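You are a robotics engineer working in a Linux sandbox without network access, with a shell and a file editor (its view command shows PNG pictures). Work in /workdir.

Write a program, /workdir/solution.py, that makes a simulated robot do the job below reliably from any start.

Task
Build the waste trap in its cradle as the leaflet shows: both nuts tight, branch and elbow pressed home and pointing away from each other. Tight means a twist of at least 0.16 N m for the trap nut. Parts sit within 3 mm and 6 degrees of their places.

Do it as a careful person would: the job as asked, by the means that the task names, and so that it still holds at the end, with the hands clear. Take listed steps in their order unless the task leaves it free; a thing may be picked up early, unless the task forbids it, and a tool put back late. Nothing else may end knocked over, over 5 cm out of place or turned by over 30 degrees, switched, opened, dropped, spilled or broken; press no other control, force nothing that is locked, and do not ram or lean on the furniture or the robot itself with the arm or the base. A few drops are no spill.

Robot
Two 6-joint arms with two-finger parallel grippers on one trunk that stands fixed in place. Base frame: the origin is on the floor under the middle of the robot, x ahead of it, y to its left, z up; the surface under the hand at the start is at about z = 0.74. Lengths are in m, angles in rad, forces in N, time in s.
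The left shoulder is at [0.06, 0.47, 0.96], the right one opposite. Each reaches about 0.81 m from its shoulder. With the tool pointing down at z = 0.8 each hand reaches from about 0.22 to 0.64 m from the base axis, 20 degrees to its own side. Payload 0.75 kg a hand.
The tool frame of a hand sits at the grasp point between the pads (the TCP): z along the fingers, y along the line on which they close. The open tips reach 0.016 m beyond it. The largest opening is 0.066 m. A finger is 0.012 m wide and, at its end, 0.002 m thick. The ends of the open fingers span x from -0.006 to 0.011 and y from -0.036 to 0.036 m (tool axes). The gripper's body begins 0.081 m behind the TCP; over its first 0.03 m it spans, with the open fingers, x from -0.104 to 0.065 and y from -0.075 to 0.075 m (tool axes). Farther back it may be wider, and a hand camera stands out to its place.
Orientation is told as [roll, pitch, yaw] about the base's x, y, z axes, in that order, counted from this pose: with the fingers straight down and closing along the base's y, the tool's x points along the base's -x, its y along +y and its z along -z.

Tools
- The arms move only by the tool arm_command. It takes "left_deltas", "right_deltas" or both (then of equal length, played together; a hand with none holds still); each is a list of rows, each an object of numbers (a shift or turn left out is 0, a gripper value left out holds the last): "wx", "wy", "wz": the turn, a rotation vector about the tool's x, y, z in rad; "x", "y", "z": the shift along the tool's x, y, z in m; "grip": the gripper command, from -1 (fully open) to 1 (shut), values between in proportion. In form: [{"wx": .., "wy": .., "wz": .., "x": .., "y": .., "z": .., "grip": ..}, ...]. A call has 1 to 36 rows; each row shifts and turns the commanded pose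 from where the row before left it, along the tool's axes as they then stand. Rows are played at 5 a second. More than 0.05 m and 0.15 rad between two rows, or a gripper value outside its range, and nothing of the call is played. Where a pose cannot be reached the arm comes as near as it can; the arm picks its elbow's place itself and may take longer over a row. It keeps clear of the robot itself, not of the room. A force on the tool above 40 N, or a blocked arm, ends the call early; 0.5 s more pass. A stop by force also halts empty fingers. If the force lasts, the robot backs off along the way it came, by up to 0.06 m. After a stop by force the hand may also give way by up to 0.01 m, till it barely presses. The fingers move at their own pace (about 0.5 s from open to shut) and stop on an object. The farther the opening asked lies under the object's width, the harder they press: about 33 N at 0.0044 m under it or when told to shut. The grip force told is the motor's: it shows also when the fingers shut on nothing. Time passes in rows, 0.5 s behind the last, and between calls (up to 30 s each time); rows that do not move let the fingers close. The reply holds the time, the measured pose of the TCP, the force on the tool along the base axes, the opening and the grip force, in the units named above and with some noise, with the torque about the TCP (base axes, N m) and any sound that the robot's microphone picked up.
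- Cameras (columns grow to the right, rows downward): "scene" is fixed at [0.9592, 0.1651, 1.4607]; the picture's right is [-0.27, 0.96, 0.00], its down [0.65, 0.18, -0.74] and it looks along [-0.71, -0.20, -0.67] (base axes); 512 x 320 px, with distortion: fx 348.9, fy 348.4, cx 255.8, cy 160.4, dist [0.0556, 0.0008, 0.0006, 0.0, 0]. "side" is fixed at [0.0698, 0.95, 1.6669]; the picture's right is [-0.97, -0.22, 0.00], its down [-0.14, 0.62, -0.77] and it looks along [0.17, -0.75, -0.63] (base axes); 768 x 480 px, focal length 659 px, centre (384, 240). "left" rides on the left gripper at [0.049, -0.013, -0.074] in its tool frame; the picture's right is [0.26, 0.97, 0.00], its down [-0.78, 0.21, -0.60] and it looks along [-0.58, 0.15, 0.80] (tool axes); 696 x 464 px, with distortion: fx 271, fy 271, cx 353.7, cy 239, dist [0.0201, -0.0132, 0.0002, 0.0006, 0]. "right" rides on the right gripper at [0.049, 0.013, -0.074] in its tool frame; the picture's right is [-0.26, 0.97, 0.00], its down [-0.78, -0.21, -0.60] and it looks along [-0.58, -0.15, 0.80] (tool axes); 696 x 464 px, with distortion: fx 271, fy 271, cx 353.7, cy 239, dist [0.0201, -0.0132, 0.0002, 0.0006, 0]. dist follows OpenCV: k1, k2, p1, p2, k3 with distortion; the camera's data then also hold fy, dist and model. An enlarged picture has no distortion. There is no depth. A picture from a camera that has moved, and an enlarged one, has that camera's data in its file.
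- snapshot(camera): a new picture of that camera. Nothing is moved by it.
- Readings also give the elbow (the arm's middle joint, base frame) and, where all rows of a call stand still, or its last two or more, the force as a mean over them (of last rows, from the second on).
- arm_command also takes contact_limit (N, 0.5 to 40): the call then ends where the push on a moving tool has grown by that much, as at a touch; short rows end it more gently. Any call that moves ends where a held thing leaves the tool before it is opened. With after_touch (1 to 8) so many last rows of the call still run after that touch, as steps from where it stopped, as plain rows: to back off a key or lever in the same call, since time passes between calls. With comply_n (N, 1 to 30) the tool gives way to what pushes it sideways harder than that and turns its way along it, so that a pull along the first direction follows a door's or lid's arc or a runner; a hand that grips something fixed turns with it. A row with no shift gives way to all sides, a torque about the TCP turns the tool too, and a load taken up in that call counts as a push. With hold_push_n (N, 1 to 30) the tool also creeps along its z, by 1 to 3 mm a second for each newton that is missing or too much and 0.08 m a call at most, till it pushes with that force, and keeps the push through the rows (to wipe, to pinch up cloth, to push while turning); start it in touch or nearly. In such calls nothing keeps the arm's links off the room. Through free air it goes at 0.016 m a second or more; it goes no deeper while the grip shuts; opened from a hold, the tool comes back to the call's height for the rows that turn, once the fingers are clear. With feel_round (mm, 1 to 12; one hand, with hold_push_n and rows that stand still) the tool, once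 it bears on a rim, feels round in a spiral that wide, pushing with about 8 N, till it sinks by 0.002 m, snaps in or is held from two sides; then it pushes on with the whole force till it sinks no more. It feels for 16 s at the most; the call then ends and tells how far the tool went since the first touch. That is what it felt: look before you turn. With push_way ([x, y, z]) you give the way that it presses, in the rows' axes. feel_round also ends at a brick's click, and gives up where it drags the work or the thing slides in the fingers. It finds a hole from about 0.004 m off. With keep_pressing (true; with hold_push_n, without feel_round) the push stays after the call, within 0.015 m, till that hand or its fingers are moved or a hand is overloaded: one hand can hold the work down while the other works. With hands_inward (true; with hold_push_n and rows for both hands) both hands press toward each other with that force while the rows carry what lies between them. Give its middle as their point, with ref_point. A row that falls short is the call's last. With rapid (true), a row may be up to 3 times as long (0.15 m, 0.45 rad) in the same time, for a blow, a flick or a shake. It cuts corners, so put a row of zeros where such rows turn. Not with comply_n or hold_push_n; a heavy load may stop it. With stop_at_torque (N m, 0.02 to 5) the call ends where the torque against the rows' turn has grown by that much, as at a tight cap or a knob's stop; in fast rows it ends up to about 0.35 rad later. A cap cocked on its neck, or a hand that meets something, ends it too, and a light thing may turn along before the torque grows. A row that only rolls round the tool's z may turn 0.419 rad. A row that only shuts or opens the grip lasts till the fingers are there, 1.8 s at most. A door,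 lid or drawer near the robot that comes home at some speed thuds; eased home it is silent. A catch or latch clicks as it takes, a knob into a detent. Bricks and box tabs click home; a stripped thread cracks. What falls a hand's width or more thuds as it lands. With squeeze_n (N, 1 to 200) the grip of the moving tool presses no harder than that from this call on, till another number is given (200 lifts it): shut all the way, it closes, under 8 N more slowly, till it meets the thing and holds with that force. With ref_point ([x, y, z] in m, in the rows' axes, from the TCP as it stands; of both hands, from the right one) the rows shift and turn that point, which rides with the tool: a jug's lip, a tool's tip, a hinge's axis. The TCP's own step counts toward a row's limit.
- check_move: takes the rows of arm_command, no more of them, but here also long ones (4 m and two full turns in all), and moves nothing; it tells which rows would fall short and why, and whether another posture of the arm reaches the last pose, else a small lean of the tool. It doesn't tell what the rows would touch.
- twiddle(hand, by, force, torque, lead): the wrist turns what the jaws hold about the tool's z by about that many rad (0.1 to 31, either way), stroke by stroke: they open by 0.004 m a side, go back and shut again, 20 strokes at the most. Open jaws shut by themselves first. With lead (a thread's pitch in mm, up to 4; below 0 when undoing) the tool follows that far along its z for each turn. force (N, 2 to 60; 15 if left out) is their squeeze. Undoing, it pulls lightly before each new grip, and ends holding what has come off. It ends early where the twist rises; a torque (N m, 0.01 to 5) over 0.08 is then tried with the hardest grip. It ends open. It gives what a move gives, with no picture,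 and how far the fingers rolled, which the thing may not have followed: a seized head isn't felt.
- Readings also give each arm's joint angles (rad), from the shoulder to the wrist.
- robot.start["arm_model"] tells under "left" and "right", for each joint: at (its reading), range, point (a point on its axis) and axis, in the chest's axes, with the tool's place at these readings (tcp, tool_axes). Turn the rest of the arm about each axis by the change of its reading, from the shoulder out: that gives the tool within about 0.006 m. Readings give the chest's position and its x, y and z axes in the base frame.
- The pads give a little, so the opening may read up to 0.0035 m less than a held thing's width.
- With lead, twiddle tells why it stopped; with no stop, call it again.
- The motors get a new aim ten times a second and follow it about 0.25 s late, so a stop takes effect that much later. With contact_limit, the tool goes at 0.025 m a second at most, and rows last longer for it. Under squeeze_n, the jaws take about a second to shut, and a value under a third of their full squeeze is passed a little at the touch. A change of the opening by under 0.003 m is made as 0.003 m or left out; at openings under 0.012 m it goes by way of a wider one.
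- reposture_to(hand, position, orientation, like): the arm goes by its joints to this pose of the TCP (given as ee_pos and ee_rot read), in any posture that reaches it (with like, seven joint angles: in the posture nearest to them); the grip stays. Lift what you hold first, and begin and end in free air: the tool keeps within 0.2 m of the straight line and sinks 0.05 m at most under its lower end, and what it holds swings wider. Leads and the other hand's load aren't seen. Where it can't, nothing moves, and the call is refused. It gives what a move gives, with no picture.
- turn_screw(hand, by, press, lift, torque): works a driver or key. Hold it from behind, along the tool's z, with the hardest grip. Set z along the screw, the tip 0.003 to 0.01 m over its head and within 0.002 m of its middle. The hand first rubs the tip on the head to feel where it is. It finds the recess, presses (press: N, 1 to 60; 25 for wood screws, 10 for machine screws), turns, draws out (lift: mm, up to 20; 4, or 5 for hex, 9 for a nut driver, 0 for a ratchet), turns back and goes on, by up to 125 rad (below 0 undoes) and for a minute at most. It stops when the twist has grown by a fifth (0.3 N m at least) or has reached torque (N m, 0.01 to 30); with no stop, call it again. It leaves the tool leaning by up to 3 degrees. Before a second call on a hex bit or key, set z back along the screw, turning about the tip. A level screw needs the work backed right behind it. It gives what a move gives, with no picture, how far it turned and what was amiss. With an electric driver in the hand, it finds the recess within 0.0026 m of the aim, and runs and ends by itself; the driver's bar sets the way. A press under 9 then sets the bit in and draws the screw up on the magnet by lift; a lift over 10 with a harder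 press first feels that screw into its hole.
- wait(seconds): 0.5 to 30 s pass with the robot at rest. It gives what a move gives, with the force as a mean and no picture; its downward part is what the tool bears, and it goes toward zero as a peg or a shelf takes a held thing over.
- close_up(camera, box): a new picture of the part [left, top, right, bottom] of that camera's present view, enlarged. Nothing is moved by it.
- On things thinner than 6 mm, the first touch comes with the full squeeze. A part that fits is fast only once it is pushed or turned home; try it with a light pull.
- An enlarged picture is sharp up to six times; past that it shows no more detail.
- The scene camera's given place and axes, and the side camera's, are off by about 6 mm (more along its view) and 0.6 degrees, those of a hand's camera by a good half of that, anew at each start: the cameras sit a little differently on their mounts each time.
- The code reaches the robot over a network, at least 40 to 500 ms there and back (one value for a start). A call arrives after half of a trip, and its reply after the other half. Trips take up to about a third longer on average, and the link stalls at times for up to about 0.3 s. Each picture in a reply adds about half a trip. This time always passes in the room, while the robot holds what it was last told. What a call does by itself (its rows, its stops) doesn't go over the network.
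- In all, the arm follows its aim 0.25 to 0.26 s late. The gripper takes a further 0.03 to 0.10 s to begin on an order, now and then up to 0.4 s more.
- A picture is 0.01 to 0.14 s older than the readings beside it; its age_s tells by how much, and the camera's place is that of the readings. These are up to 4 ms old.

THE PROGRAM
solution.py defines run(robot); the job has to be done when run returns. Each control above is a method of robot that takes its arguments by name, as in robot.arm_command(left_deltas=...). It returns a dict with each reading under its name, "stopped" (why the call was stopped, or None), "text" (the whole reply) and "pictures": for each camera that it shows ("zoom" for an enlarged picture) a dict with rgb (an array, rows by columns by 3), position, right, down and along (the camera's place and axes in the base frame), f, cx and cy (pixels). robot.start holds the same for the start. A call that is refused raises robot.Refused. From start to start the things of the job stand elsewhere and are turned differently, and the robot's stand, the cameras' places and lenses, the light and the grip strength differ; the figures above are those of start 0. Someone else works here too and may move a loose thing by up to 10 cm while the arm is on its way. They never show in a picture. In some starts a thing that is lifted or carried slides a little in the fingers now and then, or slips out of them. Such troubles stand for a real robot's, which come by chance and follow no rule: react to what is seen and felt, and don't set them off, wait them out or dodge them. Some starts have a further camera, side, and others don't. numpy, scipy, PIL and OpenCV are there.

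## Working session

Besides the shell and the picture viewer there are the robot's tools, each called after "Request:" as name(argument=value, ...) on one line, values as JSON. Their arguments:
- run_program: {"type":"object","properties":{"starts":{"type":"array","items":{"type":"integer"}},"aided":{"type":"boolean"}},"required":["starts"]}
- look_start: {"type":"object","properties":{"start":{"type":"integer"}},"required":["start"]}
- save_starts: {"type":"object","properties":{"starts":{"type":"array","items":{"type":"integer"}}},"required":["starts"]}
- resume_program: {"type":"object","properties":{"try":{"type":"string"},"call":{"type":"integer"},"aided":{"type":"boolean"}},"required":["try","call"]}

Start 0 reads:
t: 0.0
left_ee_pos: [0.2697, 0.1072, 1.0678]
left_ee_rot: [0.008, 0.002, 0.0]
left_contact_force: [0.7, -1.4, 0.4]
left_moment: [-0.06, 0.0, 0.02]
left_finger_gap: 0.0661
left_finger_force: 0.1
left_joint angles: [1.047, 0.215, 0.0, 1.265, -0.002, 1.672, 1.047]
left_elbow: [0.1209, 0.3641, 1.2399]
right_ee_pos: [0.3229, -0.1446, 1.0606]
right_ee_rot: [-0.007, 0.005, 0.003]
right_contact_force: [0.8, -0.4, 0.5]
right_moment: [0.01, 0.03, 0.01]
right_finger_gap: 0.0661
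right_finger_force: 0.1
right_joint angles: [0.892, 0.209, 0.0, 1.297, 0.0, 1.644, 0.888]
right_elbow: [0.1359, -0.3762, 1.2408]
chest position: [0.0003, 0.0, 0.96]
chest axes: [[1.0, 0.0, 0.0], [0.0, 1.0, 0.0], [0.0, 0.0, 1.0]]
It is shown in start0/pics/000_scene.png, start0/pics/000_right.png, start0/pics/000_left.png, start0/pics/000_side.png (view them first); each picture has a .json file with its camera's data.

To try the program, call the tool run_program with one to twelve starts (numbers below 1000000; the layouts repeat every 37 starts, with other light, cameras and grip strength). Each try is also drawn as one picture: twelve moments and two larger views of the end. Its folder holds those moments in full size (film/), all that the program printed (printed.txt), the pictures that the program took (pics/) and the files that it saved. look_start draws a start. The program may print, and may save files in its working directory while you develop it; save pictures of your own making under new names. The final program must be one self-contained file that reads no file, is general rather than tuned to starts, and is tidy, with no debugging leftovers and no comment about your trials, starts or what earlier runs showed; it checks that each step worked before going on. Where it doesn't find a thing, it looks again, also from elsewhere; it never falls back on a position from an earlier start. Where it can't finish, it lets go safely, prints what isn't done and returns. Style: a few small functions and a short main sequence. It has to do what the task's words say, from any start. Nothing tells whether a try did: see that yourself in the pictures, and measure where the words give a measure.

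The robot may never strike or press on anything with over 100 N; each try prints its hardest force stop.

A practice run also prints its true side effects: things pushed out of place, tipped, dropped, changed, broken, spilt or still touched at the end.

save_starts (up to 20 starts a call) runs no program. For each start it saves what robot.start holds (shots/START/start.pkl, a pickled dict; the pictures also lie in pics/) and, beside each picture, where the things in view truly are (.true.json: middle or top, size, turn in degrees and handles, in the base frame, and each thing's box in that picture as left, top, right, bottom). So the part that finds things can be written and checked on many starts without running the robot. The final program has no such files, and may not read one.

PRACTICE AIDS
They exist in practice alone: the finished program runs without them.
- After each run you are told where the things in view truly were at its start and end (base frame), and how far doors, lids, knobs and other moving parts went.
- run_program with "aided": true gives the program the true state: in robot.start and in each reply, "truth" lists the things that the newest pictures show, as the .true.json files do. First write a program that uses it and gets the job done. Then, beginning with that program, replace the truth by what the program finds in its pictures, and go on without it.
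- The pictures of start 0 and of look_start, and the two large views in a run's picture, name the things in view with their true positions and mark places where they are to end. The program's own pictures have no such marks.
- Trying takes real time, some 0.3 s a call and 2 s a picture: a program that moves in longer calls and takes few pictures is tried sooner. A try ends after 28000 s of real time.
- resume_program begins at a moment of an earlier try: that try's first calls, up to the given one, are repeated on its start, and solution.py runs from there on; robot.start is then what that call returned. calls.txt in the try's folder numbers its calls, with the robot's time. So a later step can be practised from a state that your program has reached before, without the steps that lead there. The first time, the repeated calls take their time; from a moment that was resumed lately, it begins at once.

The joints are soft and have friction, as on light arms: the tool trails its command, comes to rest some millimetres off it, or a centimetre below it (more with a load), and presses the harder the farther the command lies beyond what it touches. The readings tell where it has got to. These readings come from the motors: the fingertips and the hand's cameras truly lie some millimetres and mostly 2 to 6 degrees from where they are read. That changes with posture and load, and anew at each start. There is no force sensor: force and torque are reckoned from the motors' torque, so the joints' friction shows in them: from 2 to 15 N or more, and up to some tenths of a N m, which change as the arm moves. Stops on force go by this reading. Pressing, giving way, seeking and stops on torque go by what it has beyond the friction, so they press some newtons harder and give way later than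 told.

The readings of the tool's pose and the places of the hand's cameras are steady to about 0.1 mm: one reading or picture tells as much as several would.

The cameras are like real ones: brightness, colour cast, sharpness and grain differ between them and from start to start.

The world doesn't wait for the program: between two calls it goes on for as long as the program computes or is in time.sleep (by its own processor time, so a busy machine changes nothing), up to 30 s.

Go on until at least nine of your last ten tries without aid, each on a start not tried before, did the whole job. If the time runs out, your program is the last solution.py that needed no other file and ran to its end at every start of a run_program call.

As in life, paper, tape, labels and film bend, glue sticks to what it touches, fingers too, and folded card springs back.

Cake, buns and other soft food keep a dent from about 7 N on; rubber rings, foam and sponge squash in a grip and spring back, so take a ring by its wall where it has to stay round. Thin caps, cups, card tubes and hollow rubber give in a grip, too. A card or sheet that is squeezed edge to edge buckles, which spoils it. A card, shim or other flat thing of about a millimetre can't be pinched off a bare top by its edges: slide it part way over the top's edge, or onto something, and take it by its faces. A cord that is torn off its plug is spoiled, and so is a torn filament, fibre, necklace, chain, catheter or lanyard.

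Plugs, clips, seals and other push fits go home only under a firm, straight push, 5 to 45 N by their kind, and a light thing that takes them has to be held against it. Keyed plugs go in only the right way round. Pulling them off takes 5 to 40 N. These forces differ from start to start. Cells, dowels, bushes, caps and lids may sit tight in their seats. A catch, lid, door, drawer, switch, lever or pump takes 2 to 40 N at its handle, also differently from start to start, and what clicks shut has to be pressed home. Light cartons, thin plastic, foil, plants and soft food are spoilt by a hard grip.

```bash
cd /workdir; ls -laR . | head -50; nproc; free -g; python3 -c "import cv2, scipy, numpy; print(cv2.__version__, scipy.__version__, numpy.__version__)"
```

```text
.:
total 16
drwxr-xr-x  4 agent agent 4096 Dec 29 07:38 .
drwxr-xr-x 22 root  root  4096 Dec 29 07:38 ..
drwxr-xr-x  2 agent agent 4096 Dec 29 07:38 pics
drwxr-xr-x  3 agent agent 4096 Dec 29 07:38 start0

./pics:
total 8
drwxr-xr-x 2 agent agent 4096 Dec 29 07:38 .
drwxr-xr-x 4 agent agent 4096 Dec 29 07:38 ..

./start0:
total 12
drwxr-xr-x 3 agent agent 4096 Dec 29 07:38 .
drwxr-xr-x 4 agent agent 4096 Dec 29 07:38 ..
drwxr-xr-x 2 agent agent 4096 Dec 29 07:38 pics

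./start0/pics:
total 1744
drwxr-xr-x 2 agent agent   4096 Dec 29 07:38 .
drwxr-xr-x 3 agent agent   4096 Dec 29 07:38 ..
-rw-r--r-- 1 agent agent    276 Jan  1  1970 000_left.json
-rw-r--r-- 1 agent agent 498175 Jan  1  1970 000_left.png
-rw-r--r-- 1 agent agent    276 Jan  1  1970 000_right.json
-rw-r--r-- 1 agent agent 470827 Jan  1  1970 000_right.png
-rw-r--r-- 1 agent agent    268 Jan  1  1970 000_scene.json
-rw-r--r-- 1 agent agent 235641 Jan  1  1970 000_scene.png
-rw-r--r-- 1 agent agent    196 Jan  1  1970 000_side.json
-rw-r--r-- 1 agent agent 550197 Jan  1  1970 000_side.png
2
               total        used        free      shared  buff/cache   available
Mem:               3           0           3           0           0           3
Swap:              0           0           0
4.12.0 1.16.1 2.3.5
```

View /workdir/start0/pics/000_scene.png

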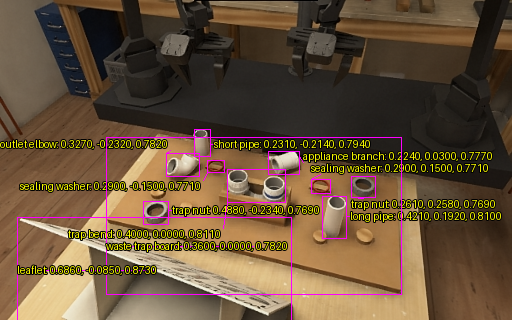

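View /workdir/start0/pics/000_right.png

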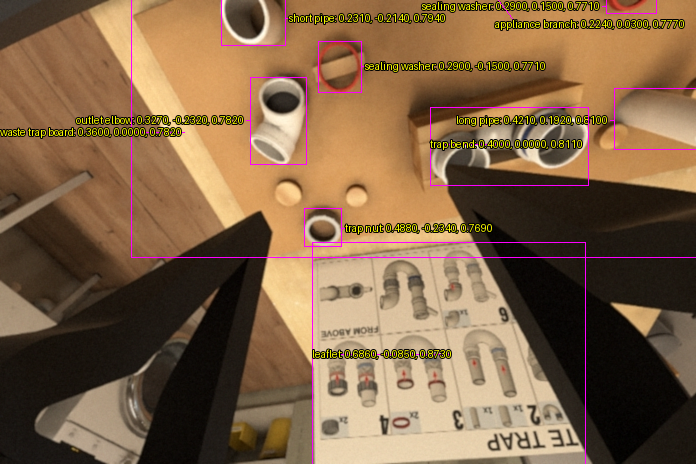

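View /workdir/start0/pics/000_left.png

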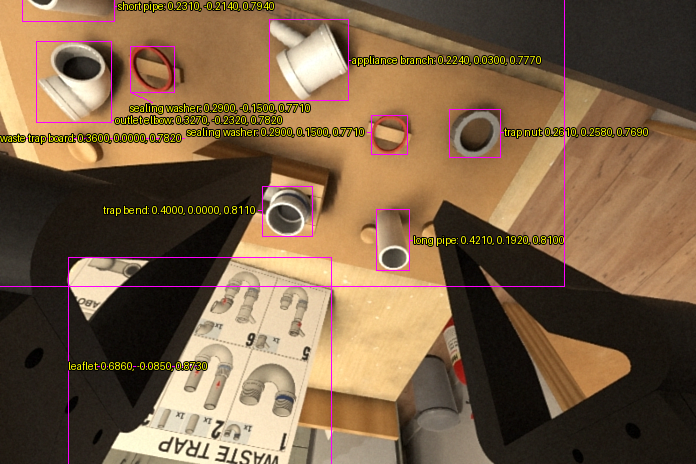

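View /workdir/start0/pics/000_side.png

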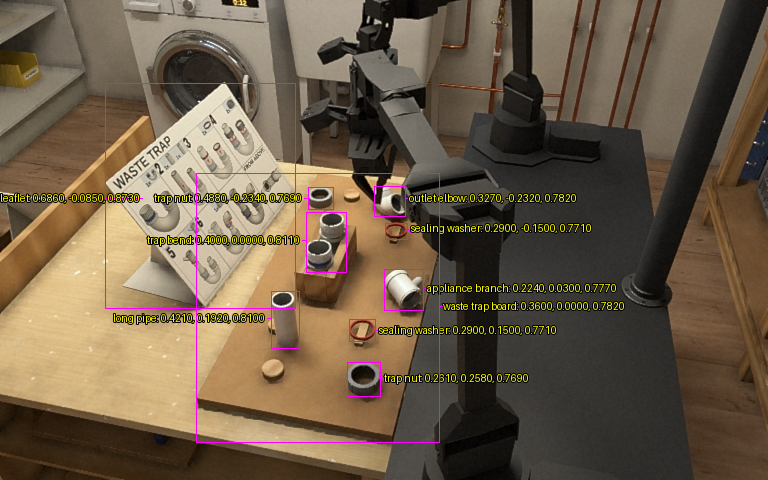

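Request:
save_starts(starts=[0,1,2,3,4,5,6,7,8,9,10,11,12,13,14,15,16,17,18,19])

```text
shots/0: start.pkl, pics/000_scene.true.json, pics/000_right.true.json, pics/000_left.true.json, pics/000_side.true.json
shots/1: start.pkl, pics/000_scene.true.json, pics/000_right.true.json, pics/000_left.true.json, pics/000_side.true.json
shots/2: start.pkl, pics/000_scene.true.json, pics/000_right.true.json, pics/000_left.true.json, pics/000_side.true.json
shots/3: start.pkl, pics/000_scene.true.json, pics/000_right.true.json, pics/000_left.true.json, pics/000_side.true.json
shots/4: start.pkl, pics/000_scene.true.json, pics/000_right.true.json, pics/000_left.true.json, pics/000_side.true.json
shots/5: start.pkl, pics/000_scene.true.json, pics/000_right.true.json, pics/000_left.true.json, pics/000_side.true.json
shots/6: start.pkl, pics/000_scene.true.json, pics/000_right.true.json, pics/000_left.true.json, pics/000_side.true.json
shots/7: start.pkl, pics/000_scene.true.json, pics/000_right.true.json, pics/000_left.true.json, pics/000_side.true.json
shots/8: start.pkl, pics/000_scene.true.json, pics/000_right.true.json, pics/000_left.true.json, pics/000_side.true.json
shots/9: start.pkl, pics/000_scene.true.json, pics/000_right.true.json, pics/000_left.true.json, pics/000_side.true.json
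shots/10: start.pkl, pics/000_scene.true.json, pics/000_right.true.json, pics/000_left.true.json, pics/000_side.true.json
shots/11: start.pkl, pics/000_scene.true.json, pics/000_right.true.json, pics/000_left.true.json, pics/000_side.true.json
shots/12: start.pkl, pics/000_scene.true.json, pics/000_right.true.json, pics/000_left.true.json, pics/000_side.true.json
shots/13: start.pkl, pics/000_scene.true.json, pics/000_right.true.json, pics/000_left.true.json, pics/000_side.true.json
shots/14: start.pkl, pics/000_scene.true.json, pics/000_right.true.json, pics/000_left.true.json, pics/000_side.true.json
shots/15: start.pkl, pics/000_scene.true.json, pics/000_right.true.json, pics/000_left.true.json, pics/000_side.true.json
shots/16: start.pkl, pics/000_scene.true.json, pics/000_right.true.json, pics/000_left.true.json, pics/000_side.true.json
shots/17: start.pkl, pics/000_scene.true.json, pics/000_right.true.json, pics/000_left.true.json, pics/000_side.true.json
shots/18: start.pkl, pics/000_scene.true.json, pics/000_right.true.json, pics/000_left.true.json, pics/000_side.true.json
shots/19: start.pkl, pics/000_scene.true.json, pics/000_right.true.json, pics/000_left.true.json, pics/000_side.true.json
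```

```bash
cd /workdir; cat start0/pics/*.json; ls -R shots | head -40
```

```text
{"position": [0.2208, 0.0934, 1.1415], "right": [-0.2562, 0.9666, 0.0095], "down": [0.7782, 0.2004, 0.5953], "along": [0.5735, 0.1598, -0.8035], "f": 271.0, "cx": 353.7, "cy": 239.0, "fy": 271.0, "dist": [0.0201, -0.0132, 0.0002, 0.0006, 0], "model": "radial", "age_s": 0.024}{"position": [0.2756, -0.1307, 1.134], "right": [0.253, 0.9674, -0.0095], "down": [0.7804, -0.1983, 0.593], "along": [0.5719, -0.1574, -0.8051], "f": 271.0, "cx": 353.7, "cy": 239.0, "fy": 271.0, "dist": [0.0201, -0.0132, 0.0002, 0.0006, 0], "model": "radial", "age_s": 0.024}{"position": [0.9592, 0.1651, 1.4607], "right": [-0.2697, 0.9629, 0.0], "down": [0.6462, 0.181, -0.7414], "along": [-0.7139, -0.2, -0.6711], "f": 348.9, "cx": 255.8, "cy": 160.4, "fy": 348.4, "dist": [0.0556, 0.0008, 0.0006, 0.0, 0], "model": "radial", "age_s": 0.099}{"position": [0.0698, 0.95, 1.6669], "right": [-0.975, -0.2221, 0.0], "down": [-0.1409, 0.6188, -0.7728], "along": [0.1716, -0.7535, -0.6347], "f": 659.4, "cx": 384.0, "cy": 240.0, "age_s": 0.074}shots:
0
1
10
11
12
13
14
15
16
17
18
19
2
3
4
5
6
7
8
9

shots/0:
pics
start.pkl

shots/0/pics:
000_left.json
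000_left.png
000_left.true.json
000_right.json
000_right.png
000_right.true.json
000_scene.json
000_scene.png
000_scene.true.json
000_side.json
000_side.png
000_side.true.json
```

```bash
cd /workdir; cat shots/0/pics/000_scene.true.json; echo; python3 -c "
import pickle
s=pickle.load(open('shots/0/start.pkl','rb'))
for k,v in s.items():
    if k=='pictures':
        for c,p in v.items(): print(c,{a:(b.shape if a=='rgb' else b) for a,b in p.items()})
    else: print(k,repr(v))
"
```

```text
{"time_s": 0.0, "things": [{"name": "long pipe", "centre": [0.421, 0.192, 0.81], "size": [0.04, 0.04, 0.105], "yaw": -56.0, "tilt": 0, "foot_top_z": [0.758, 0.863], "box": [322, 196, 346, 238]}, {"name": "sealing washer", "centre": [0.29, 0.15, 0.771], "size": [0.048, 0.048, 0.007], "yaw": -90.0, "tilt": 0, "foot_top_z": [0.768, 0.775], "box": [311, 179, 330, 193]}, {"name": "short pipe", "centre": [0.231, -0.214, 0.794], "size": [0.04, 0.04, 0.072], "yaw": 109.0, "tilt": 0, "foot_top_z": [0.758, 0.83], "box": [194, 129, 210, 156]}, {"name": "sealing washer", "centre": [0.29, -0.15, 0.771], "size": [0.048, 0.048, 0.007], "yaw": -90.0, "tilt": 0, "foot_top_z": [0.768, 0.775], "box": [207, 160, 224, 172]}, {"name": "trap nut", "centre": [0.261, 0.258, 0.769], "size": [0.056, 0.056, 0.023], "yaw": 30.0, "tilt": 0, "foot_top_z": [0.758, 0.781], "box": [351, 176, 375, 197]}, {"name": "appliance branch", "centre": [0.224, 0.03, 0.777], "size": [0.085, 0.052, 0.064], "yaw": 43.0, "tilt": 88, "foot_top_z": [0.738, 0.817], "box": [268, 151, 299, 174]}, {"name": "trap nut", "centre": [0.488, -0.234, 0.769], "size": [0.056, 0.056, 0.023], "yaw": -174.0, "tilt": 0, "foot_top_z": [0.758, 0.781], "box": [143, 201, 168, 224]}, {"name": "outlet elbow", "centre": [0.327, -0.232, 0.782], "size": [0.068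, 0.048, 0.07], "yaw": 158.0, "tilt": 133, "foot_top_z": [0.728, 0.835], "box": [166, 153, 199, 176]}, {"name": "trap bend", "centre": [0.4, 0.0, 0.811], "size": [0.144, 0.054, 0.104], "yaw": -90.0, "tilt": 0, "foot_top_z": [0.758, 0.863], "box": [227, 169, 285, 202]}, {"name": "waste trap board", "centre": [0.36, 0.0, 0.782], "size": [0.7, 0.34, 0.085], "yaw": -90.0, "tilt": 0, "foot_top_z": [0.74, 0.825], "box": [106, 137, 401, 294]}, {"name": "leaflet", "centre": [0.686, -0.085, 0.873], "size": [0.42, 0.193, 0.265], "yaw": -96.0, "tilt": 0, "foot_top_z": [0.74, 1.005], "box": [17, 217, 291, 325]}]}
stopped None
text 't: 0.0\nleft_ee_pos: [0.2697, 0.1072, 1.0678]\nleft_ee_rot: [0.008, 0.002, 0.0]\nleft_contact_force: [0.7, -1.4, 0.4]\nleft_moment: [-0.06, 0.0, 0.02]\nleft_finger_gap: 0.0661\nleft_finger_force: 0.1\nleft_joint angles: [1.047, 0.215, 0.0, 1.265, -0.002, 1.672, 1.047]\nleft_elbow: [0.1209, 0.3641, 1.2399]\nright_ee_pos: [0.3229, -0.1446, 1.0606]\nright_ee_rot: [-0.007, 0.005, 0.003]\nright_contact_force: [0.8, -0.4, 0.5]\nright_moment: [0.01, 0.03, 0.01]\nright_finger_gap: 0.0661\nright_finger_force: 0.1\nright_joint angles: [0.892, 0.209, 0.0, 1.297, 0.0, 1.644, 0.888]\nright_elbow: [0.1359, -0.3762, 1.2408]\nchest position: [0.0003, 0.0, 0.96]\nchest axes: [[1.0, 0.0, 0.0], [0.0, 1.0, 0.0], [0.0, 0.0, 1.0]]'
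t 0.0
left_ee_pos [0.2697, 0.1072, 1.0678]
left_ee_rot [0.008, 0.002, 0.0]
left_contact_force [0.7, -1.4, 0.4]
left_moment [-0.06, 0.0, 0.02]
left_finger_gap 0.0661
left_finger_force 0.1
left_joint angles [1.047, 0.215, 0.0, 1.265, -0.002, 1.672, 1.047]
left_elbow [0.1209, 0.3641, 1.2399]
right_ee_pos [0.3229, -0.1446, 1.0606]
right_ee_rot [-0.007, 0.005, 0.003]
right_contact_force [0.8, -0.4, 0.5]
right_moment [0.01, 0.03, 0.01]
right_finger_gap 0.0661
right_finger_force 0.1
right_joint angles [0.892, 0.209, 0.0, 1.297, 0.0, 1.644, 0.888]
right_elbow [0.1359, -0.3762, 1.2408]
chest position [0.0003, 0.0, 0.96]
chest axes [[1.0, 0.0, 0.0], [0.0, 1.0, 0.0], [0.0, 0.0, 1.0]]
scene {'position': array([0.9592, 0.1651, 1.4607]), 'right': array([-0.2697,  0.9629,  0.    ]), 'down': array([ 0.6462,  0.181 , -0.7414]), 'along': array([-0.7139, -0.2   , -0.6711]), 'f': 348.9, 'cx': 255.8, 'cy': 160.4, 'fy': 348.4, 'dist': array([0.0556, 0.0008, 0.0006, 0.    , 0.    ]), 'model': 'radial', 'age_s': 0.099, 'rgb': (320, 512, 3)}
right {'position': array([ 0.2756, -0.1307,  1.134 ]), 'right': array([ 0.253 ,  0.9674, -0.0095]), 'down': array([ 0.7804, -0.1983,  0.593 ]), 'along': array([ 0.5719, -0.1574, -0.8051]), 'f': 271.0, 'cx': 353.7, 'cy': 239.0, 'fy': 271.0, 'dist': array([ 0.0201, -0.0132,  0.0002,  0.0006,  0.    ]), 'model': 'radial', 'age_s': 0.024, 'rgb': (464, 696, 3)}
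left {'position': array([0.2208, 0.0934, 1.1415]), 'right': array([-0.2562,  0.9666,  0.0095]), 'down': array([0.7782, 0.2004, 0.5953]), 'along': array([ 0.5735,  0.1598, -0.8035]), 'f': 271.0, 'cx': 353.7, 'cy': 239.0, 'fy': 271.0, 'dist': array([ 0.0201, -0.0132,  0.0002,  0.0006,  0.    ]), 'model': 'radial', 'age_s': 0.024, 'rgb': (464, 696, 3)}
side {'position': array([0.0698, 0.95  , 1.6669]), 'right': array([-0.975 , -0.2221,  0.    ]), 'down': array([-0.1409,  0.6188, -0.7728]), 'along': array([ 0.1716, -0.7535, -0.6347]), 'f': 659.4, 'cx': 384.0, 'cy': 240.0, 'age_s': 0.074, 'rgb': (480, 768, 3)}
arm_model {'left': {'at': [1.04737, 0.2152, 0.0, 1.26484, -0.00192, 1.67133, 1.0465], 'range': [[-3.05433, 3.05433], [-1.81514, 1.22173], [0.0, 0.0], [0.03491, 3.10669], [-3.05433, 3.05433], [-1.8326, 2.19911], [-3.05433, 3.05433]], 'point': [[0.06, 0.47, -0.048], [0.06, 0.47, 0.0], [0.06, 0.47, 0.0], [0.1211, 0.3641, 0.2804], [0.2207, 0.1916, 0.2985], [0.2705, 0.1053, 0.3075], [0.2701, 0.1063, 0.2028]], 'axis': [[0.0, 0.0, -1.0], [0.8661, 0.4999, 0.0], [0.0, 0.0, 0.0], [0.8661, 0.4999, 0.0], [-0.4978, 0.8625, -0.0906], [0.866, 0.5, 0.002], [0.0033, -0.0096, 0.9999]], 'slides': [False, False, False, False, False, False, False], 'tcp': [0.2699, 0.1073, 0.1078], 'tool_axes': [[-1.0, -0.0002, 0.0025], [-0.0002, 1.0, 0.0096], [-0.0025, 0.0096, -1.0]]}, 'right': {'at': [0.89134, 0.20979, 0.0, 1.29678, -0.00035, 1.64427, 0.8875], 'range': [[-3.05433, 3.05433], [-1.81514, 1.22173], [0.0, 0.0], [0.03491, 3.10669], [-3.05433, 3.05433], [-1.8326, 2.19911], [-3.05433, 3.05433]], 'point': [[0.06, -0.47, -0.0481], [0.06, -0.47, 0.0], [0.06, -0.47, 0.0], [0.1359, -0.3761, 0.281], [0.2613, -0.2208, 0.2938], [0.324, -0.1432, 0.3002], [0.3234, -0.144, 0.1955]], 'axis': [[0.0, 0.0, 1.0],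 [-0.7779, 0.6284, 0.0], [0.0, 0.0, 0.0], [-0.7779, 0.6284, 0.0], [0.6271, 0.7763, 0.064], [-0.7779, 0.6284, -0.0003], [-0.0057, -0.0075, -1.0]], 'slides': [False, False, False, False, False, False, False], 'tcp': [0.3229, -0.1447, 0.1005], 'tool_axes': [[-1.0, -0.003, 0.0049], [-0.003, 1.0, -0.0074], [-0.0049, -0.0075, -1.0]]}}
```

Request:
save_starts(starts=[20,21,22,23,24,25,26,27,28,29,30,31,32,33,34,35,36])

```text
shots/20: start.pkl, pics/000_scene.true.json, pics/000_right.true.json, pics/000_left.true.json, pics/000_side.true.json
shots/21: start.pkl, pics/000_scene.true.json, pics/000_right.true.json, pics/000_left.true.json, pics/000_side.true.json
shots/22: start.pkl, pics/000_scene.true.json, pics/000_right.true.json, pics/000_left.true.json, pics/000_side.true.json
shots/23: start.pkl, pics/000_scene.true.json, pics/000_right.true.json, pics/000_left.true.json, pics/000_side.true.json
shots/24: start.pkl, pics/000_scene.true.json, pics/000_right.true.json, pics/000_left.true.json, pics/000_side.true.json
shots/25: start.pkl, pics/000_scene.true.json, pics/000_right.true.json, pics/000_left.true.json, pics/000_side.true.json
shots/26: start.pkl, pics/000_scene.true.json, pics/000_right.true.json, pics/000_left.true.json, pics/000_side.true.json
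shots/27: start.pkl, pics/000_scene.true.json, pics/000_right.true.json, pics/000_left.true.json, pics/000_side.true.json
shots/28: start.pkl, pics/000_scene.true.json, pics/000_right.true.json, pics/000_left.true.json, pics/000_side.true.json
shots/29: start.pkl, pics/000_scene.true.json, pics/000_right.true.json, pics/000_left.true.json, pics/000_side.true.json
shots/30: start.pkl, pics/000_scene.true.json, pics/000_right.true.json, pics/000_left.true.json, pics/000_side.true.json
shots/31: start.pkl, pics/000_scene.true.json, pics/000_right.true.json, pics/000_left.true.json, pics/000_side.true.json
shots/32: start.pkl, pics/000_scene.true.json, pics/000_right.true.json, pics/000_left.true.json, pics/000_side.true.json
shots/33: start.pkl, pics/000_scene.true.json, pics/000_right.true.json, pics/000_left.true.json, pics/000_side.true.json
shots/34: start.pkl, pics/000_scene.true.json, pics/000_right.true.json, pics/000_left.true.json, pics/000_side.true.json
shots/35: start.pkl, pics/000_scene.true.json, pics/000_right.true.json, pics/000_left.true.json, pics/000_side.true.json
shots/36: start.pkl, pics/000_scene.true.json, pics/000_right.true.json, pics/000_left.true.json, pics/000_side.true.json
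```

```bash
cd /workdir; python3 -c "
import json
for s in range(37):
    T=json.load(open(f'shots/{s}/pics/000_scene.true.json'))['things']
    T.sort(key=lambda t:(t['name'],t['centre'][1]))
    print(s,' | '.join('%s %d,%d,%d y%d%s'%(t['name'].split()[0][:3]+t['name'].split()[-1][:3],*[round(1000*c) for c in t['centre']],t['yaw'],(' t%d'%t['tilt'] if t['tilt'] else '')) for t in T))
"
```

```text
0 appbra 224,30,777 y43 t88 | lealea 686,-85,873 y-96 | lonpip 421,192,810 y-56 | outelb 327,-232,782 y158 t133 | seawas 290,-150,771 y-90 | seawas 290,150,771 y-90 | shopip 231,-214,794 y109 | traben 400,0,811 y-90 | tranut 488,-234,769 y-174 | tranut 261,258,769 y30 | wasboa 360,0,782 y-90
1 appbra 308,70,777 y176 t88 | lealea 693,31,873 y-100 | lonpip 394,160,810 y-110 | outelb 457,-222,780 y-61 t101 | seawas 290,-150,771 y-90 | seawas 290,150,771 y-90 | shopip 504,56,794 y-111 | traben 400,0,811 y-90 | tranut 223,-244,769 y-68 | tranut 245,349,769 y100 | wasboa 360,0,782 y-90
2 appbra 400,185,777 y170 t93 | lealea 671,-111,873 y-95 | lonpip 219,97,810 y-103 | outelb 598,-478,762 y10 t101 | seawas 290,-300,771 y-90 | seawas 290,0,771 y-90 | shopip 379,-488,794 y-12 | traben 400,-150,811 y-90 | tranut 509,-174,769 y7 | tranut 273,215,763 y51 t28 | wasboa 360,-150,782 y-90
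3 appbra 475,307,769 y52 t68 | lonpip 424,-118,810 y-15 | outelb 624,-440,762 y-6 t101 | seawas 440,-200,771 y-90 | seawas 440,100,771 y-90 | shopip 436,-259,794 y91 | traben 550,-50,811 y-90 | tranut 627,-91,769 y-73 | tranut 476,193,769 y-81 | wasboa 510,-50,782 y-90
4 appbra 373,178,777 y120 t88 | lealea 682,7,873 y-85 | lonpip 488,338,810 y-84 | outelb 484,53,782 y-115 t133 | seawas 290,-100,771 y-90 | seawas 290,200,771 y-90 | shopip 286,-285,794 y-31 | traben 400,50,811 y-90 | tranut 337,-184,769 y-6 | tranut 267,98,769 y-82 | wasboa 360,50,782 y-90
5 appbra 545,396,777 y123 t88 | lonpip 552,21,810 y103 | outelb 518,-240,782 y76 t133 | seawas 340,-50,771 y-90 | seawas 340,250,771 y-90 | shopip 367,-207,794 y-10 | traben 450,100,811 y-90 | tranut 282,-196,769 y76 | tranut 339,322,769 y69 | wasboa 410,100,782 y-90
6 appbra 519,273,770 y-152 t112 | lonpip 299,248,810 y-66 | outelb 379,-477,762 y-137 t101 | seawas 340,-250,771 y-90 | seawas 340,50,771 y-90 | shopip 256,-301,794 y8 | traben 450,-100,811 y-90 | tranut 326,-147,769 y128 | tranut 369,134,769 y-79 | wasboa 410,-100,782 y-90
7 appbra 281,186,777 y95 t88 | lealea 689,-84,873 y-99 | lonpip 233,-5,810 y-80 | outelb 327,-331,782 y-111 t133 | seawas 290,-200,771 y-90 | seawas 290,100,771 y-90 | shopip 257,-273,794 y-78 | traben 400,-50,811 y-90 | tranut 487,-107,769 y61 | tranut 496,257,769 y16 | wasboa 360,-50,782 y-90
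8 appbra 532,328,777 y22 t88 | lealea 713,62,873 y-90 | lonpip 385,340,810 y143 | outelb 467,-272,781 y127 t121 | seawas 340,-100,771 y-90 | seawas 340,200,771 y-90 | shopip 316,55,794 y-111 | traben 450,50,811 y-90 | tranut 265,-241,769 y-97 | tranut 273,288,769 y-136 | wasboa 410,50,782 y-90
9 appbra 602,403,768 y-96 t68 | lonpip 546,224,810 y142 | outelb 269,19,782 y-64 t133 | seawas 340,-50,771 y-90 | seawas 340,250,771 y-90 | shopip 330,100,794 y179 | traben 450,100,811 y-90 | tranut 494,-18,769 y82 | tranut 267,267,769 y-16 | wasboa 410,100,782 y-90
10 appbra 373,414,769 y14 t66 | lonpip 589,224,810 y-64 | outelb 360,-218,782 y-21 t133 | seawas 390,-100,771 y-90 | seawas 390,200,771 y-90 | shopip 617,-243,794 y-145 | traben 500,50,811 y-90 | tranut 324,-281,769 y-41 | tranut 308,212,769 y-98 | wasboa 460,50,782 y-90
11 appbra 247,89,777 y127 t88 | lealea 688,180,873 y-81 | lonpip 211,260,810 y68 | outelb 519,93,782 y100 t133 | seawas 290,-50,771 y-90 | seawas 290,250,771 y-90 | shopip 396,-127,794 y76 | traben 400,100,811 y-90 | tranut 481,-161,769 y-135 | tranut 341,386,769 y-99 | wasboa 360,100,782 y-90
12 appbra 385,467,770 y-174 t113 | lonpip 255,301,810 y130 | outelb 550,-193,782 y115 t133 | seawas 340,-50,771 y-90 | seawas 340,250,771 y-90 | shopip 434,-23,794 y28 | traben 450,100,811 y-90 | tranut 315,110,769 y-71 | tranut 382,360,769 y18 | wasboa 410,100,782 y-90
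13 appbra 506,268,782 y-27 t88 | lonpip 559,125,810 y-28 | outelb 359,-209,782 y-134 t133 | seawas 340,-150,771 y-90 | seawas 340,150,771 y-90 | shopip 361,-43,794 y-176 | traben 450,0,811 y-90 | tranut 304,-335,769 y-13 | tranut 265,245,769 y97 | wasboa 410,0,782 y-90
14 appbra 487,5,777 y-81 t88 | lealea 670,155,873 y-83 | lonpip 306,357,810 y170 | outelb 445,-184,781 y-7 t118 | seawas 290,-100,771 y-90 | seawas 290,200,771 y-90 | shopip 484,136,794 y133 | traben 400,50,811 y-90 | tranut 383,-91,769 y-113 | tranut 275,67,769 y-83 | wasboa 360,50,782 y-90
15 appbra 606,238,777 y-135 t88 | lonpip 310,16,810 y113 | outelb 587,-171,782 y15 t133 | seawas 390,-200,771 y-90 | seawas 390,100,771 y-90 | shopip 554,-357,794 y52 | traben 500,-50,811 y-90 | tranut 409,-97,769 y-116 | tranut 369,278,769 y90 | wasboa 460,-50,782 y-90
16 appbra 517,234,777 y59 t88 | lealea 726,-31,873 y-89 | lonpip 397,278,810 y-8 | outelb 552,-299,782 y31 t133 | seawas 340,-150,771 y-90 | seawas 340,150,771 y-90 | shopip 411,-181,794 y130 | traben 450,0,811 y-90 | tranut 516,-365,763 y-159 t28 | tranut 265,51,769 y-46 | wasboa 410,0,782 y-90
17 appbra 472,314,777 y-91 t88 | lonpip 293,280,810 y135 | outelb 298,97,782 y-118 t133 | seawas 290,-100,771 y-90 | seawas 290,200,771 y-90 | shopip 356,-142,794 y-11 | traben 400,50,811 y-90 | tranut 225,-203,769 y41 | tranut 507,41,769 y-10 | wasboa 360,50,782 y-90
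18 appbra 470,459,777 y153 t88 | lealea 686,200,873 y-94 | lonpip 228,54,810 y172 | outelb 238,148,782 y-53 t133 | seawas 290,0,771 y-90 | seawas 290,300,771 y-90 | shopip 377,12,794 y61 | traben 400,150,811 y-90 | tranut 253,-105,769 y-105 | tranut 502,159,769 y162 | wasboa 360,150,782 y-90
19 appbra 477,299,777 y81 t88 | lealea 686,47,873 y-90 | lonpip 280,-11,810 y69 | outelb 524,-180,782 y62 t133 | seawas 290,-150,771 y-90 | seawas 290,150,771 y-90 | shopip 209,-74,794 y-84 | traben 400,0,811 y-90 | tranut 235,-298,769 y65 | tranut 378,312,769 y31 | wasboa 360,0,782 y-90
20 appbra 498,283,777 y-28 t88 | lealea 695,38,873 y-90 | lonpip 212,295,810 y-54 | outelb 401,-151,782 y61 t133 | seawas 290,-150,771 y-90 | seawas 290,150,771 y-90 | shopip 512,-159,794 y-175 | traben 400,0,811 y-90 | tranut 232,8,769 y-142 | tranut 403,130,769 y177 | wasboa 360,0,782 y-90
21 appbra 496,345,777 y12 t88 | lealea 679,-1,873 y-90 | lonpip 433,-63,810 y-87 | outelb 228,-291,780 y-73 t101 | seawas 290,-100,771 y-90 | seawas 290,200,771 y-90 | shopip 486,-239,794 y-90 | traben 400,50,811 y-90 | tranut 344,-166,769 y-177 | tranut 228,43,769 y98 | wasboa 360,50,782 y-90
22 appbra 376,244,777 y78 t88 | lealea 675,-40,873 y-85 | lonpip 488,181,810 y57 | outelb 242,-63,782 y-173 t133 | seawas 290,-200,771 y-90 | seawas 290,100,771 y-90 | shopip 504,-74,794 y24 | traben 400,-50,811 y-90 | tranut 240,-287,769 y-12 | tranut 392,95,769 y101 | wasboa 360,-50,782 y-90
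23 appbra 640,159,777 y160 t88 | lonpip 419,-86,810 y-40 | outelb 654,-404,781 y-2 t121 | seawas 440,-250,771 y-90 | seawas 440,50,771 y-90 | shopip 515,-392,794 y158 | traben 550,-100,811 y-90 | tranut 420,-433,769 y-143 | tranut 393,223,769 y39 | wasboa 510,-100,782 y-90
24 appbra 533,302,772 y-176 t88 | lonpip 373,170,810 y-70 | outelb 262,19,782 y148 t133 | seawas 290,-150,771 y-90 | seawas 290,150,771 y-90 | shopip 499,-244,794 y142 | traben 400,0,811 y-90 | tranut 360,-344,769 y50 | tranut 497,145,769 y-15 | wasboa 360,0,782 y-90
25 appbra 525,367,777 y-53 t88 | lonpip 653,174,810 y147 | outelb 528,-233,781 y101 t121 | seawas 440,-100,771 y-90 | seawas 440,200,771 y-90 | shopip 395,-231,794 y40 | traben 550,50,811 y-90 | tranut 420,40,769 y179 | tranut 431,334,769 y165 | wasboa 510,50,782 y-90
26 appbra 309,355,777 y17 t88 | lonpip 329,124,810 y45 | outelb 425,-347,762 y-68 t101 | seawas 290,-100,771 y-90 | seawas 290,200,771 y-90 | shopip 231,57,794 y-60 | traben 400,50,811 y-90 | tranut 289,-24,769 y-127 | tranut 503,87,769 y-85 | wasboa 360,50,782 y-90
27 appbra 434,402,777 y142 t88 | lonpip 333,433,810 y58 | outelb 397,-106,782 y-21 t133 | seawas 340,-50,771 y-90 | seawas 340,250,771 y-90 | shopip 280,-106,794 y2 | traben 450,100,811 y-90 | tranut 336,55,769 y124 | tranut 428,250,769 y-79 | wasboa 410,100,782 y-90
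28 appbra 485,280,777 y45 t87 | lonpip 600,-67,810 y-5 | outelb 364,-416,775 y-58 t114 | seawas 390,-200,771 y-90 | seawas 390,100,771 y-90 | shopip 348,31,794 y154 | traben 500,-50,811 y-90 | tranut 385,-87,769 y54 | tranut 464,96,769 y-162 | wasboa 460,-50,782 y-90
29 appbra 227,3,777 y-32 t88 | lealea 665,-68,873 y-85 | lonpip 368,185,810 y96 | outelb 348,-272,782 y-110 t133 | seawas 290,-200,771 y-90 | seawas 290,100,771 y-90 | shopip 356,64,794 y-38 | traben 400,-50,811 y-90 | tranut 262,-391,769 y81 | tranut 290,254,769 y139 | wasboa 360,-50,782 y-90
30 appbra 241,357,777 y91 t88 | lealea 688,81,873 y-90 | lonpip 329,30,810 y-4 | outelb 345,-181,782 y-44 t133 | seawas 290,-100,771 y-90 | seawas 290,200,771 y-90 | shopip 473,158,794 y-53 | traben 400,50,811 y-90 | tranut 514,-248,769 y-80 | tranut 396,211,769 y165 | wasboa 360,50,782 y-90
31 appbra 543,130,777 y-11 t88 | lonpip 463,313,810 y159 | outelb 470,-210,781 y177 t99 | seawas 340,-50,771 y-90 | seawas 340,250,771 y-90 | shopip 283,183,794 y172 | traben 450,100,811 y-90 | tranut 375,-264,764 y-55 t30 | tranut 258,114,769 y-83 | wasboa 410,100,782 y-90
32 appbra 450,301,775 y125 t113 | lealea 662,-74,873 y-92 | lonpip 265,-17,810 y-101 | outelb 478,-19,781 y-10 t121 | seawas 290,-200,771 y-90 | seawas 290,100,771 y-90 | shopip 453,-377,794 y42 | traben 400,-50,811 y-90 | tranut 482,-97,769 y-18 | tranut 329,271,769 y-167 | wasboa 360,-50,782 y-90
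33 appbra 493,247,777 y174 t88 | lonpip 408,-55,810 y99 | outelb 603,-149,782 y50 t133 | seawas 390,-200,771 y-90 | seawas 390,100,771 y-90 | shopip 324,-243,794 y122 | traben 500,-50,811 y-90 | tranut 441,-325,769 y-35 | tranut 317,199,769 y-133 | wasboa 460,-50,782 y-90
34 appbra 473,530,763 y-41 t70 | lealea 663,159,873 y-91 | lonpip 308,192,810 y80 | outelb 219,-239,762 y-90 t101 | seawas 290,0,771 y-90 | seawas 290,300,771 y-90 | shopip 319,127,794 y-32 | traben 400,150,811 y-90 | tranut 383,-19,769 y81 | tranut 503,170,769 y-176 | wasboa 360,150,782 y-90
35 appbra 497,317,777 y159 t88 | lealea 657,49,873 y-91 | lonpip 360,124,810 y-158 | outelb 566,-272,762 y1 t101 | seawas 290,-150,771 y-90 | seawas 290,150,771 y-90 | shopip 419,-310,794 y72 | traben 400,0,811 y-90 | tranut 232,-303,769 y177 | tranut 242,-39,769 y-99 | wasboa 360,0,782 y-90
36 appbra 558,155,777 y-87 t88 | lonpip 470,101,810 y6 | outelb 360,-487,762 y-11 t101 | seawas 340,-250,771 y-90 | seawas 340,50,771 y-90 | shopip 253,-297,794 y79 | traben 450,-100,811 y-90 | tranut 343,-148,769 y-3 | tranut 288,172,769 y-115 | wasboa 410,-100,782 y-90
```

```bash
cd /workdir; cat > solution.py <<'E'
import numpy as np, pickle
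def run(robot):
    s=robot.start
    print(s['text'])
    import json
    print(json.dumps(s.get('truth'))[:3000])
    r=robot.close_up(camera='side', box=[100,80,300,310]); print(r['text'])
    print({k:(v.shape if k=='rgb' else v) for k,v in r['pictures']['zoom'].items()})
    r=robot.close_up(camera='right', box=[300,240,600,464])
    r=robot.close_up(camera='left', box=[60,240,360,464])
    r=robot.close_up(camera='side', box=[270,170,430,330])
    r=robot.close_up(camera='scene', box=[200,140,320,220])
    print([m for m in dir(robot) if not m.startswith('_')])
E
```

```text
(no output)
```

Request:
run_program(starts=[0], aided=true)

```text
start 0: the program ran to its end; ended at 1 s after 5 calls; force stops 0; side effects: none; picture: runs/003_start0/film.png
truly, at the start (base frame, m): long pipe middle [0.421, 0.192, 0.81], turned -56.0 degrees; sealing washer middle [0.29, 0.15, 0.771], turned -90.0 degrees; short pipe middle [0.231, -0.214, 0.794], turned 109.0 degrees; sealing washer middle [0.29, -0.15, 0.771], turned -90.0 degrees; trap nut middle [0.261, 0.258, 0.769], turned 30.0 degrees; appliance branch middle [0.224, 0.03, 0.777], turned 43.0 degrees; trap nut middle [0.488, -0.234, 0.769], turned -174.0 degrees; outlet elbow middle [0.327, -0.232, 0.782], turned 158.0 degrees; trap bend middle [0.4, 0.0, 0.811], turned -90.0 degrees; waste trap board middle [0.36, 0.0, 0.782], turned -90.0 degrees; leaflet middle [0.686, -0.085, 0.873], turned -96.0 degrees
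truly, at the end (base frame, m): long pipe middle [0.421, 0.192, 0.81], turned -56.0 degrees; sealing washer middle [0.29, 0.15, 0.771], turned -90.0 degrees; short pipe middle [0.231, -0.214, 0.794], turned 109.0 degrees; sealing washer middle [0.29, -0.15, 0.771], turned -90.0 degrees; trap nut middle [0.261, 0.258, 0.769], turned 30.0 degrees; appliance branch middle [0.224, 0.03, 0.777], turned 43.0 degrees; trap nut middle [0.488, -0.234, 0.769], turned -174.0 degrees; outlet elbow middle [0.327, -0.232, 0.782], turned 158.0 degrees; trap bend middle [0.4, 0.0, 0.811], turned -90.0 degrees; waste trap board middle [0.36, 0.0, 0.782], turned -90.0 degrees; leaflet middle [0.686, -0.085, 0.873], turned -96.0 degrees
ce: [0.7, -1.4, 0.4]
left_moment: [-0.06, 0.0, 0.02]
left_finger_gap: 0.0661
left_finger_force: 0.1
left_joint angles: [1.047, 0.215, 0.0, 1.265, -0.002, 1.672, 1.047]
left_elbow: [0.1209, 0.3641, 1.2399]
right_ee_pos: [0.3229, -0.1446, 1.0606]
right_ee_rot: [-0.007, 0.005, 0.003]
right_contact_force: [0.8, -0.4, 0.5]
right_moment: [0.01, 0.03, 0.01]
right_finger_gap: 0.0661
right_finger_force: 0.1
right_joint angles: [0.892, 0.209, 0.0, 1.297, 0.0, 1.644, 0.888]
right_elbow: [0.1359, -0.3762, 1.2408]
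chest position: [0.0003, 0.0, 0.96]
chest axes: [[1.0, 0.0, 0.0], [0.0, 1.0, 0.0], [0.0, 0.0, 1.0]]
[{"name": "long pipe", "centre": [0.421, 0.192, 0.81], "size": [0.04, 0.04, 0.105], "yaw": -56.0, "tilt": 0, "foot_top_z": [0.758, 0.863]}, {"name": "sealing washer", "centre": [0.29, 0.15, 0.771], "size": [0.048, 0.048, 0.007], "yaw": -90.0, "tilt": 0, "foot_top_z": [0.768, 0.775]}, {"name": "short pipe", "centre": [0.231, -0.214, 0.794], "size": [0.04, 0.04, 0.072], "yaw": 109.0, "tilt": 0, "foot_top_z": [0.758, 0.83]}, {"name": "sealing washer", "centre": [0.29, -0.15, 0.771], "size": [0.048, 0.048, 0.007], "yaw": -90.0, "tilt": 0, "foot_top_z": [0.768, 0.775]}, {"name": "trap nut", "centre": [0.261, 0.258, 0.769], "size": [0.056, 0.056, 0.023], "yaw": 30.0, "tilt": 0, "foot_top_z": [0.758, 0.781]}, {"name": "appliance branch", "centre": [0.224, 0.03, 0.777], "size": [0.085, 0.052, 0.064], "yaw": 43.0, "tilt": 88, "foot_top_z": [0.738, 0.817]}, {"name": "trap nut", "centre": [0.488, -0.234, 0.769], "size": [0.056, 0.056, 0.023], "yaw": -174.0, "tilt": 0, "foot_top_z": [0.758, 0.781]}, {"name": "outlet elbow", "centre": [0.327, -0.232, 0.782], "size": [0.068, 0.048, 0.07], "yaw": 158.0, "tilt": 133, "foot_top_z": [0.728, 0.835]}, {"name": "trap bend", "centre": [0.4, 0.0, 0.811], "size": [0.144, 0.054, 0.104], "yaw": -90.0, "tilt": 0, "foot_top_z": [0.758, 0.863]}, {"name": "waste trap board", "centre": [0.36, 0.0, 0.782], "size": [0.7, 0.34, 0.085], "yaw": -90.0, "tilt": 0, "foot_top_z": [0.74, 0.825]}, {"name": "leaflet", "centre": [0.686, -0.085, 0.873], "size": [0.42, 0.193, 0.265], "yaw": -96.0, "tilt": 0, "foot_top_z": [0.74, 1.005]}]
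2.09 times; it has an f, cx and cy of its own
{'position': array([0.0698, 0.95  , 1.6669]), 'right': array([-0.975 , -0.2221,  0.    ]), 'down': array([-0.1409,  0.6188, -0.7728]), 'along': array([ 0.1716, -0.7535, -0.6347]), 'f': 1376.1, 'cx': 768.0, 'cy': 333.9, 'age_s': 0.087, 'rgb': (480, 768, 3)}
['Refused', 'start']
```

```bash
cd /workdir; ls -R runs/003_start0; cat runs/003_start0/calls.txt; ls runs
```

```text
runs/003_start0:
calls.txt
film
film.png
pics
printed.txt
solution.py

runs/003_start0/film:
00_0s.png
01_0s.png
02_0s.png
03_0s.png
04_0s.png
05_0s.png
06_1s.png
07_1s.png
08_1s.png
09_1s.png
10_1s.png
11_1s.png

runs/003_start0/pics:
000_left.json
000_left.png
000_right.json
000_right.png
000_scene.json
000_scene.png
000_side.json
000_side.png
001_zoom.json
001_zoom.png
002_zoom.json
002_zoom.png
003_zoom.json
003_zoom.png
004_zoom.json
004_zoom.png
005_zoom.json
005_zoom.png
1 0.1 s close_up
2 0.2 s close_up
3 0.3 s close_up
4 0.4 s close_up
5 0.5 s close_up
003_start0
```

Request:
look_start(start=0)

```text
t: 0.0
left_ee_pos: [0.2697, 0.1072, 1.0678]
left_ee_rot: [0.008, 0.002, 0.0]
left_contact_force: [0.7, -1.4, 0.4]
left_moment: [-0.06, 0.0, 0.02]
left_finger_gap: 0.0661
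left_finger_force: 0.1
left_joint angles: [1.047, 0.215, 0.0, 1.265, -0.002, 1.672, 1.047]
left_elbow: [0.1209, 0.3641, 1.2399]
right_ee_pos: [0.3229, -0.1446, 1.0606]
right_ee_rot: [-0.007, 0.005, 0.003]
right_contact_force: [0.8, -0.4, 0.5]
right_moment: [0.01, 0.03, 0.01]
right_finger_gap: 0.0661
right_finger_force: 0.1
right_joint angles: [0.892, 0.209, 0.0, 1.297, 0.0, 1.644, 0.888]
right_elbow: [0.1359, -0.3762, 1.2408]
chest position: [0.0003, 0.0, 0.96]
chest axes: [[1.0, 0.0, 0.0], [0.0, 1.0, 0.0], [0.0, 0.0, 1.0]]
pictures: runs/004_start0/pics/000_scene.png, runs/004_start0/pics/000_right.png, runs/004_start0/pics/000_left.png, runs/004_start0/pics/000_side.png
```

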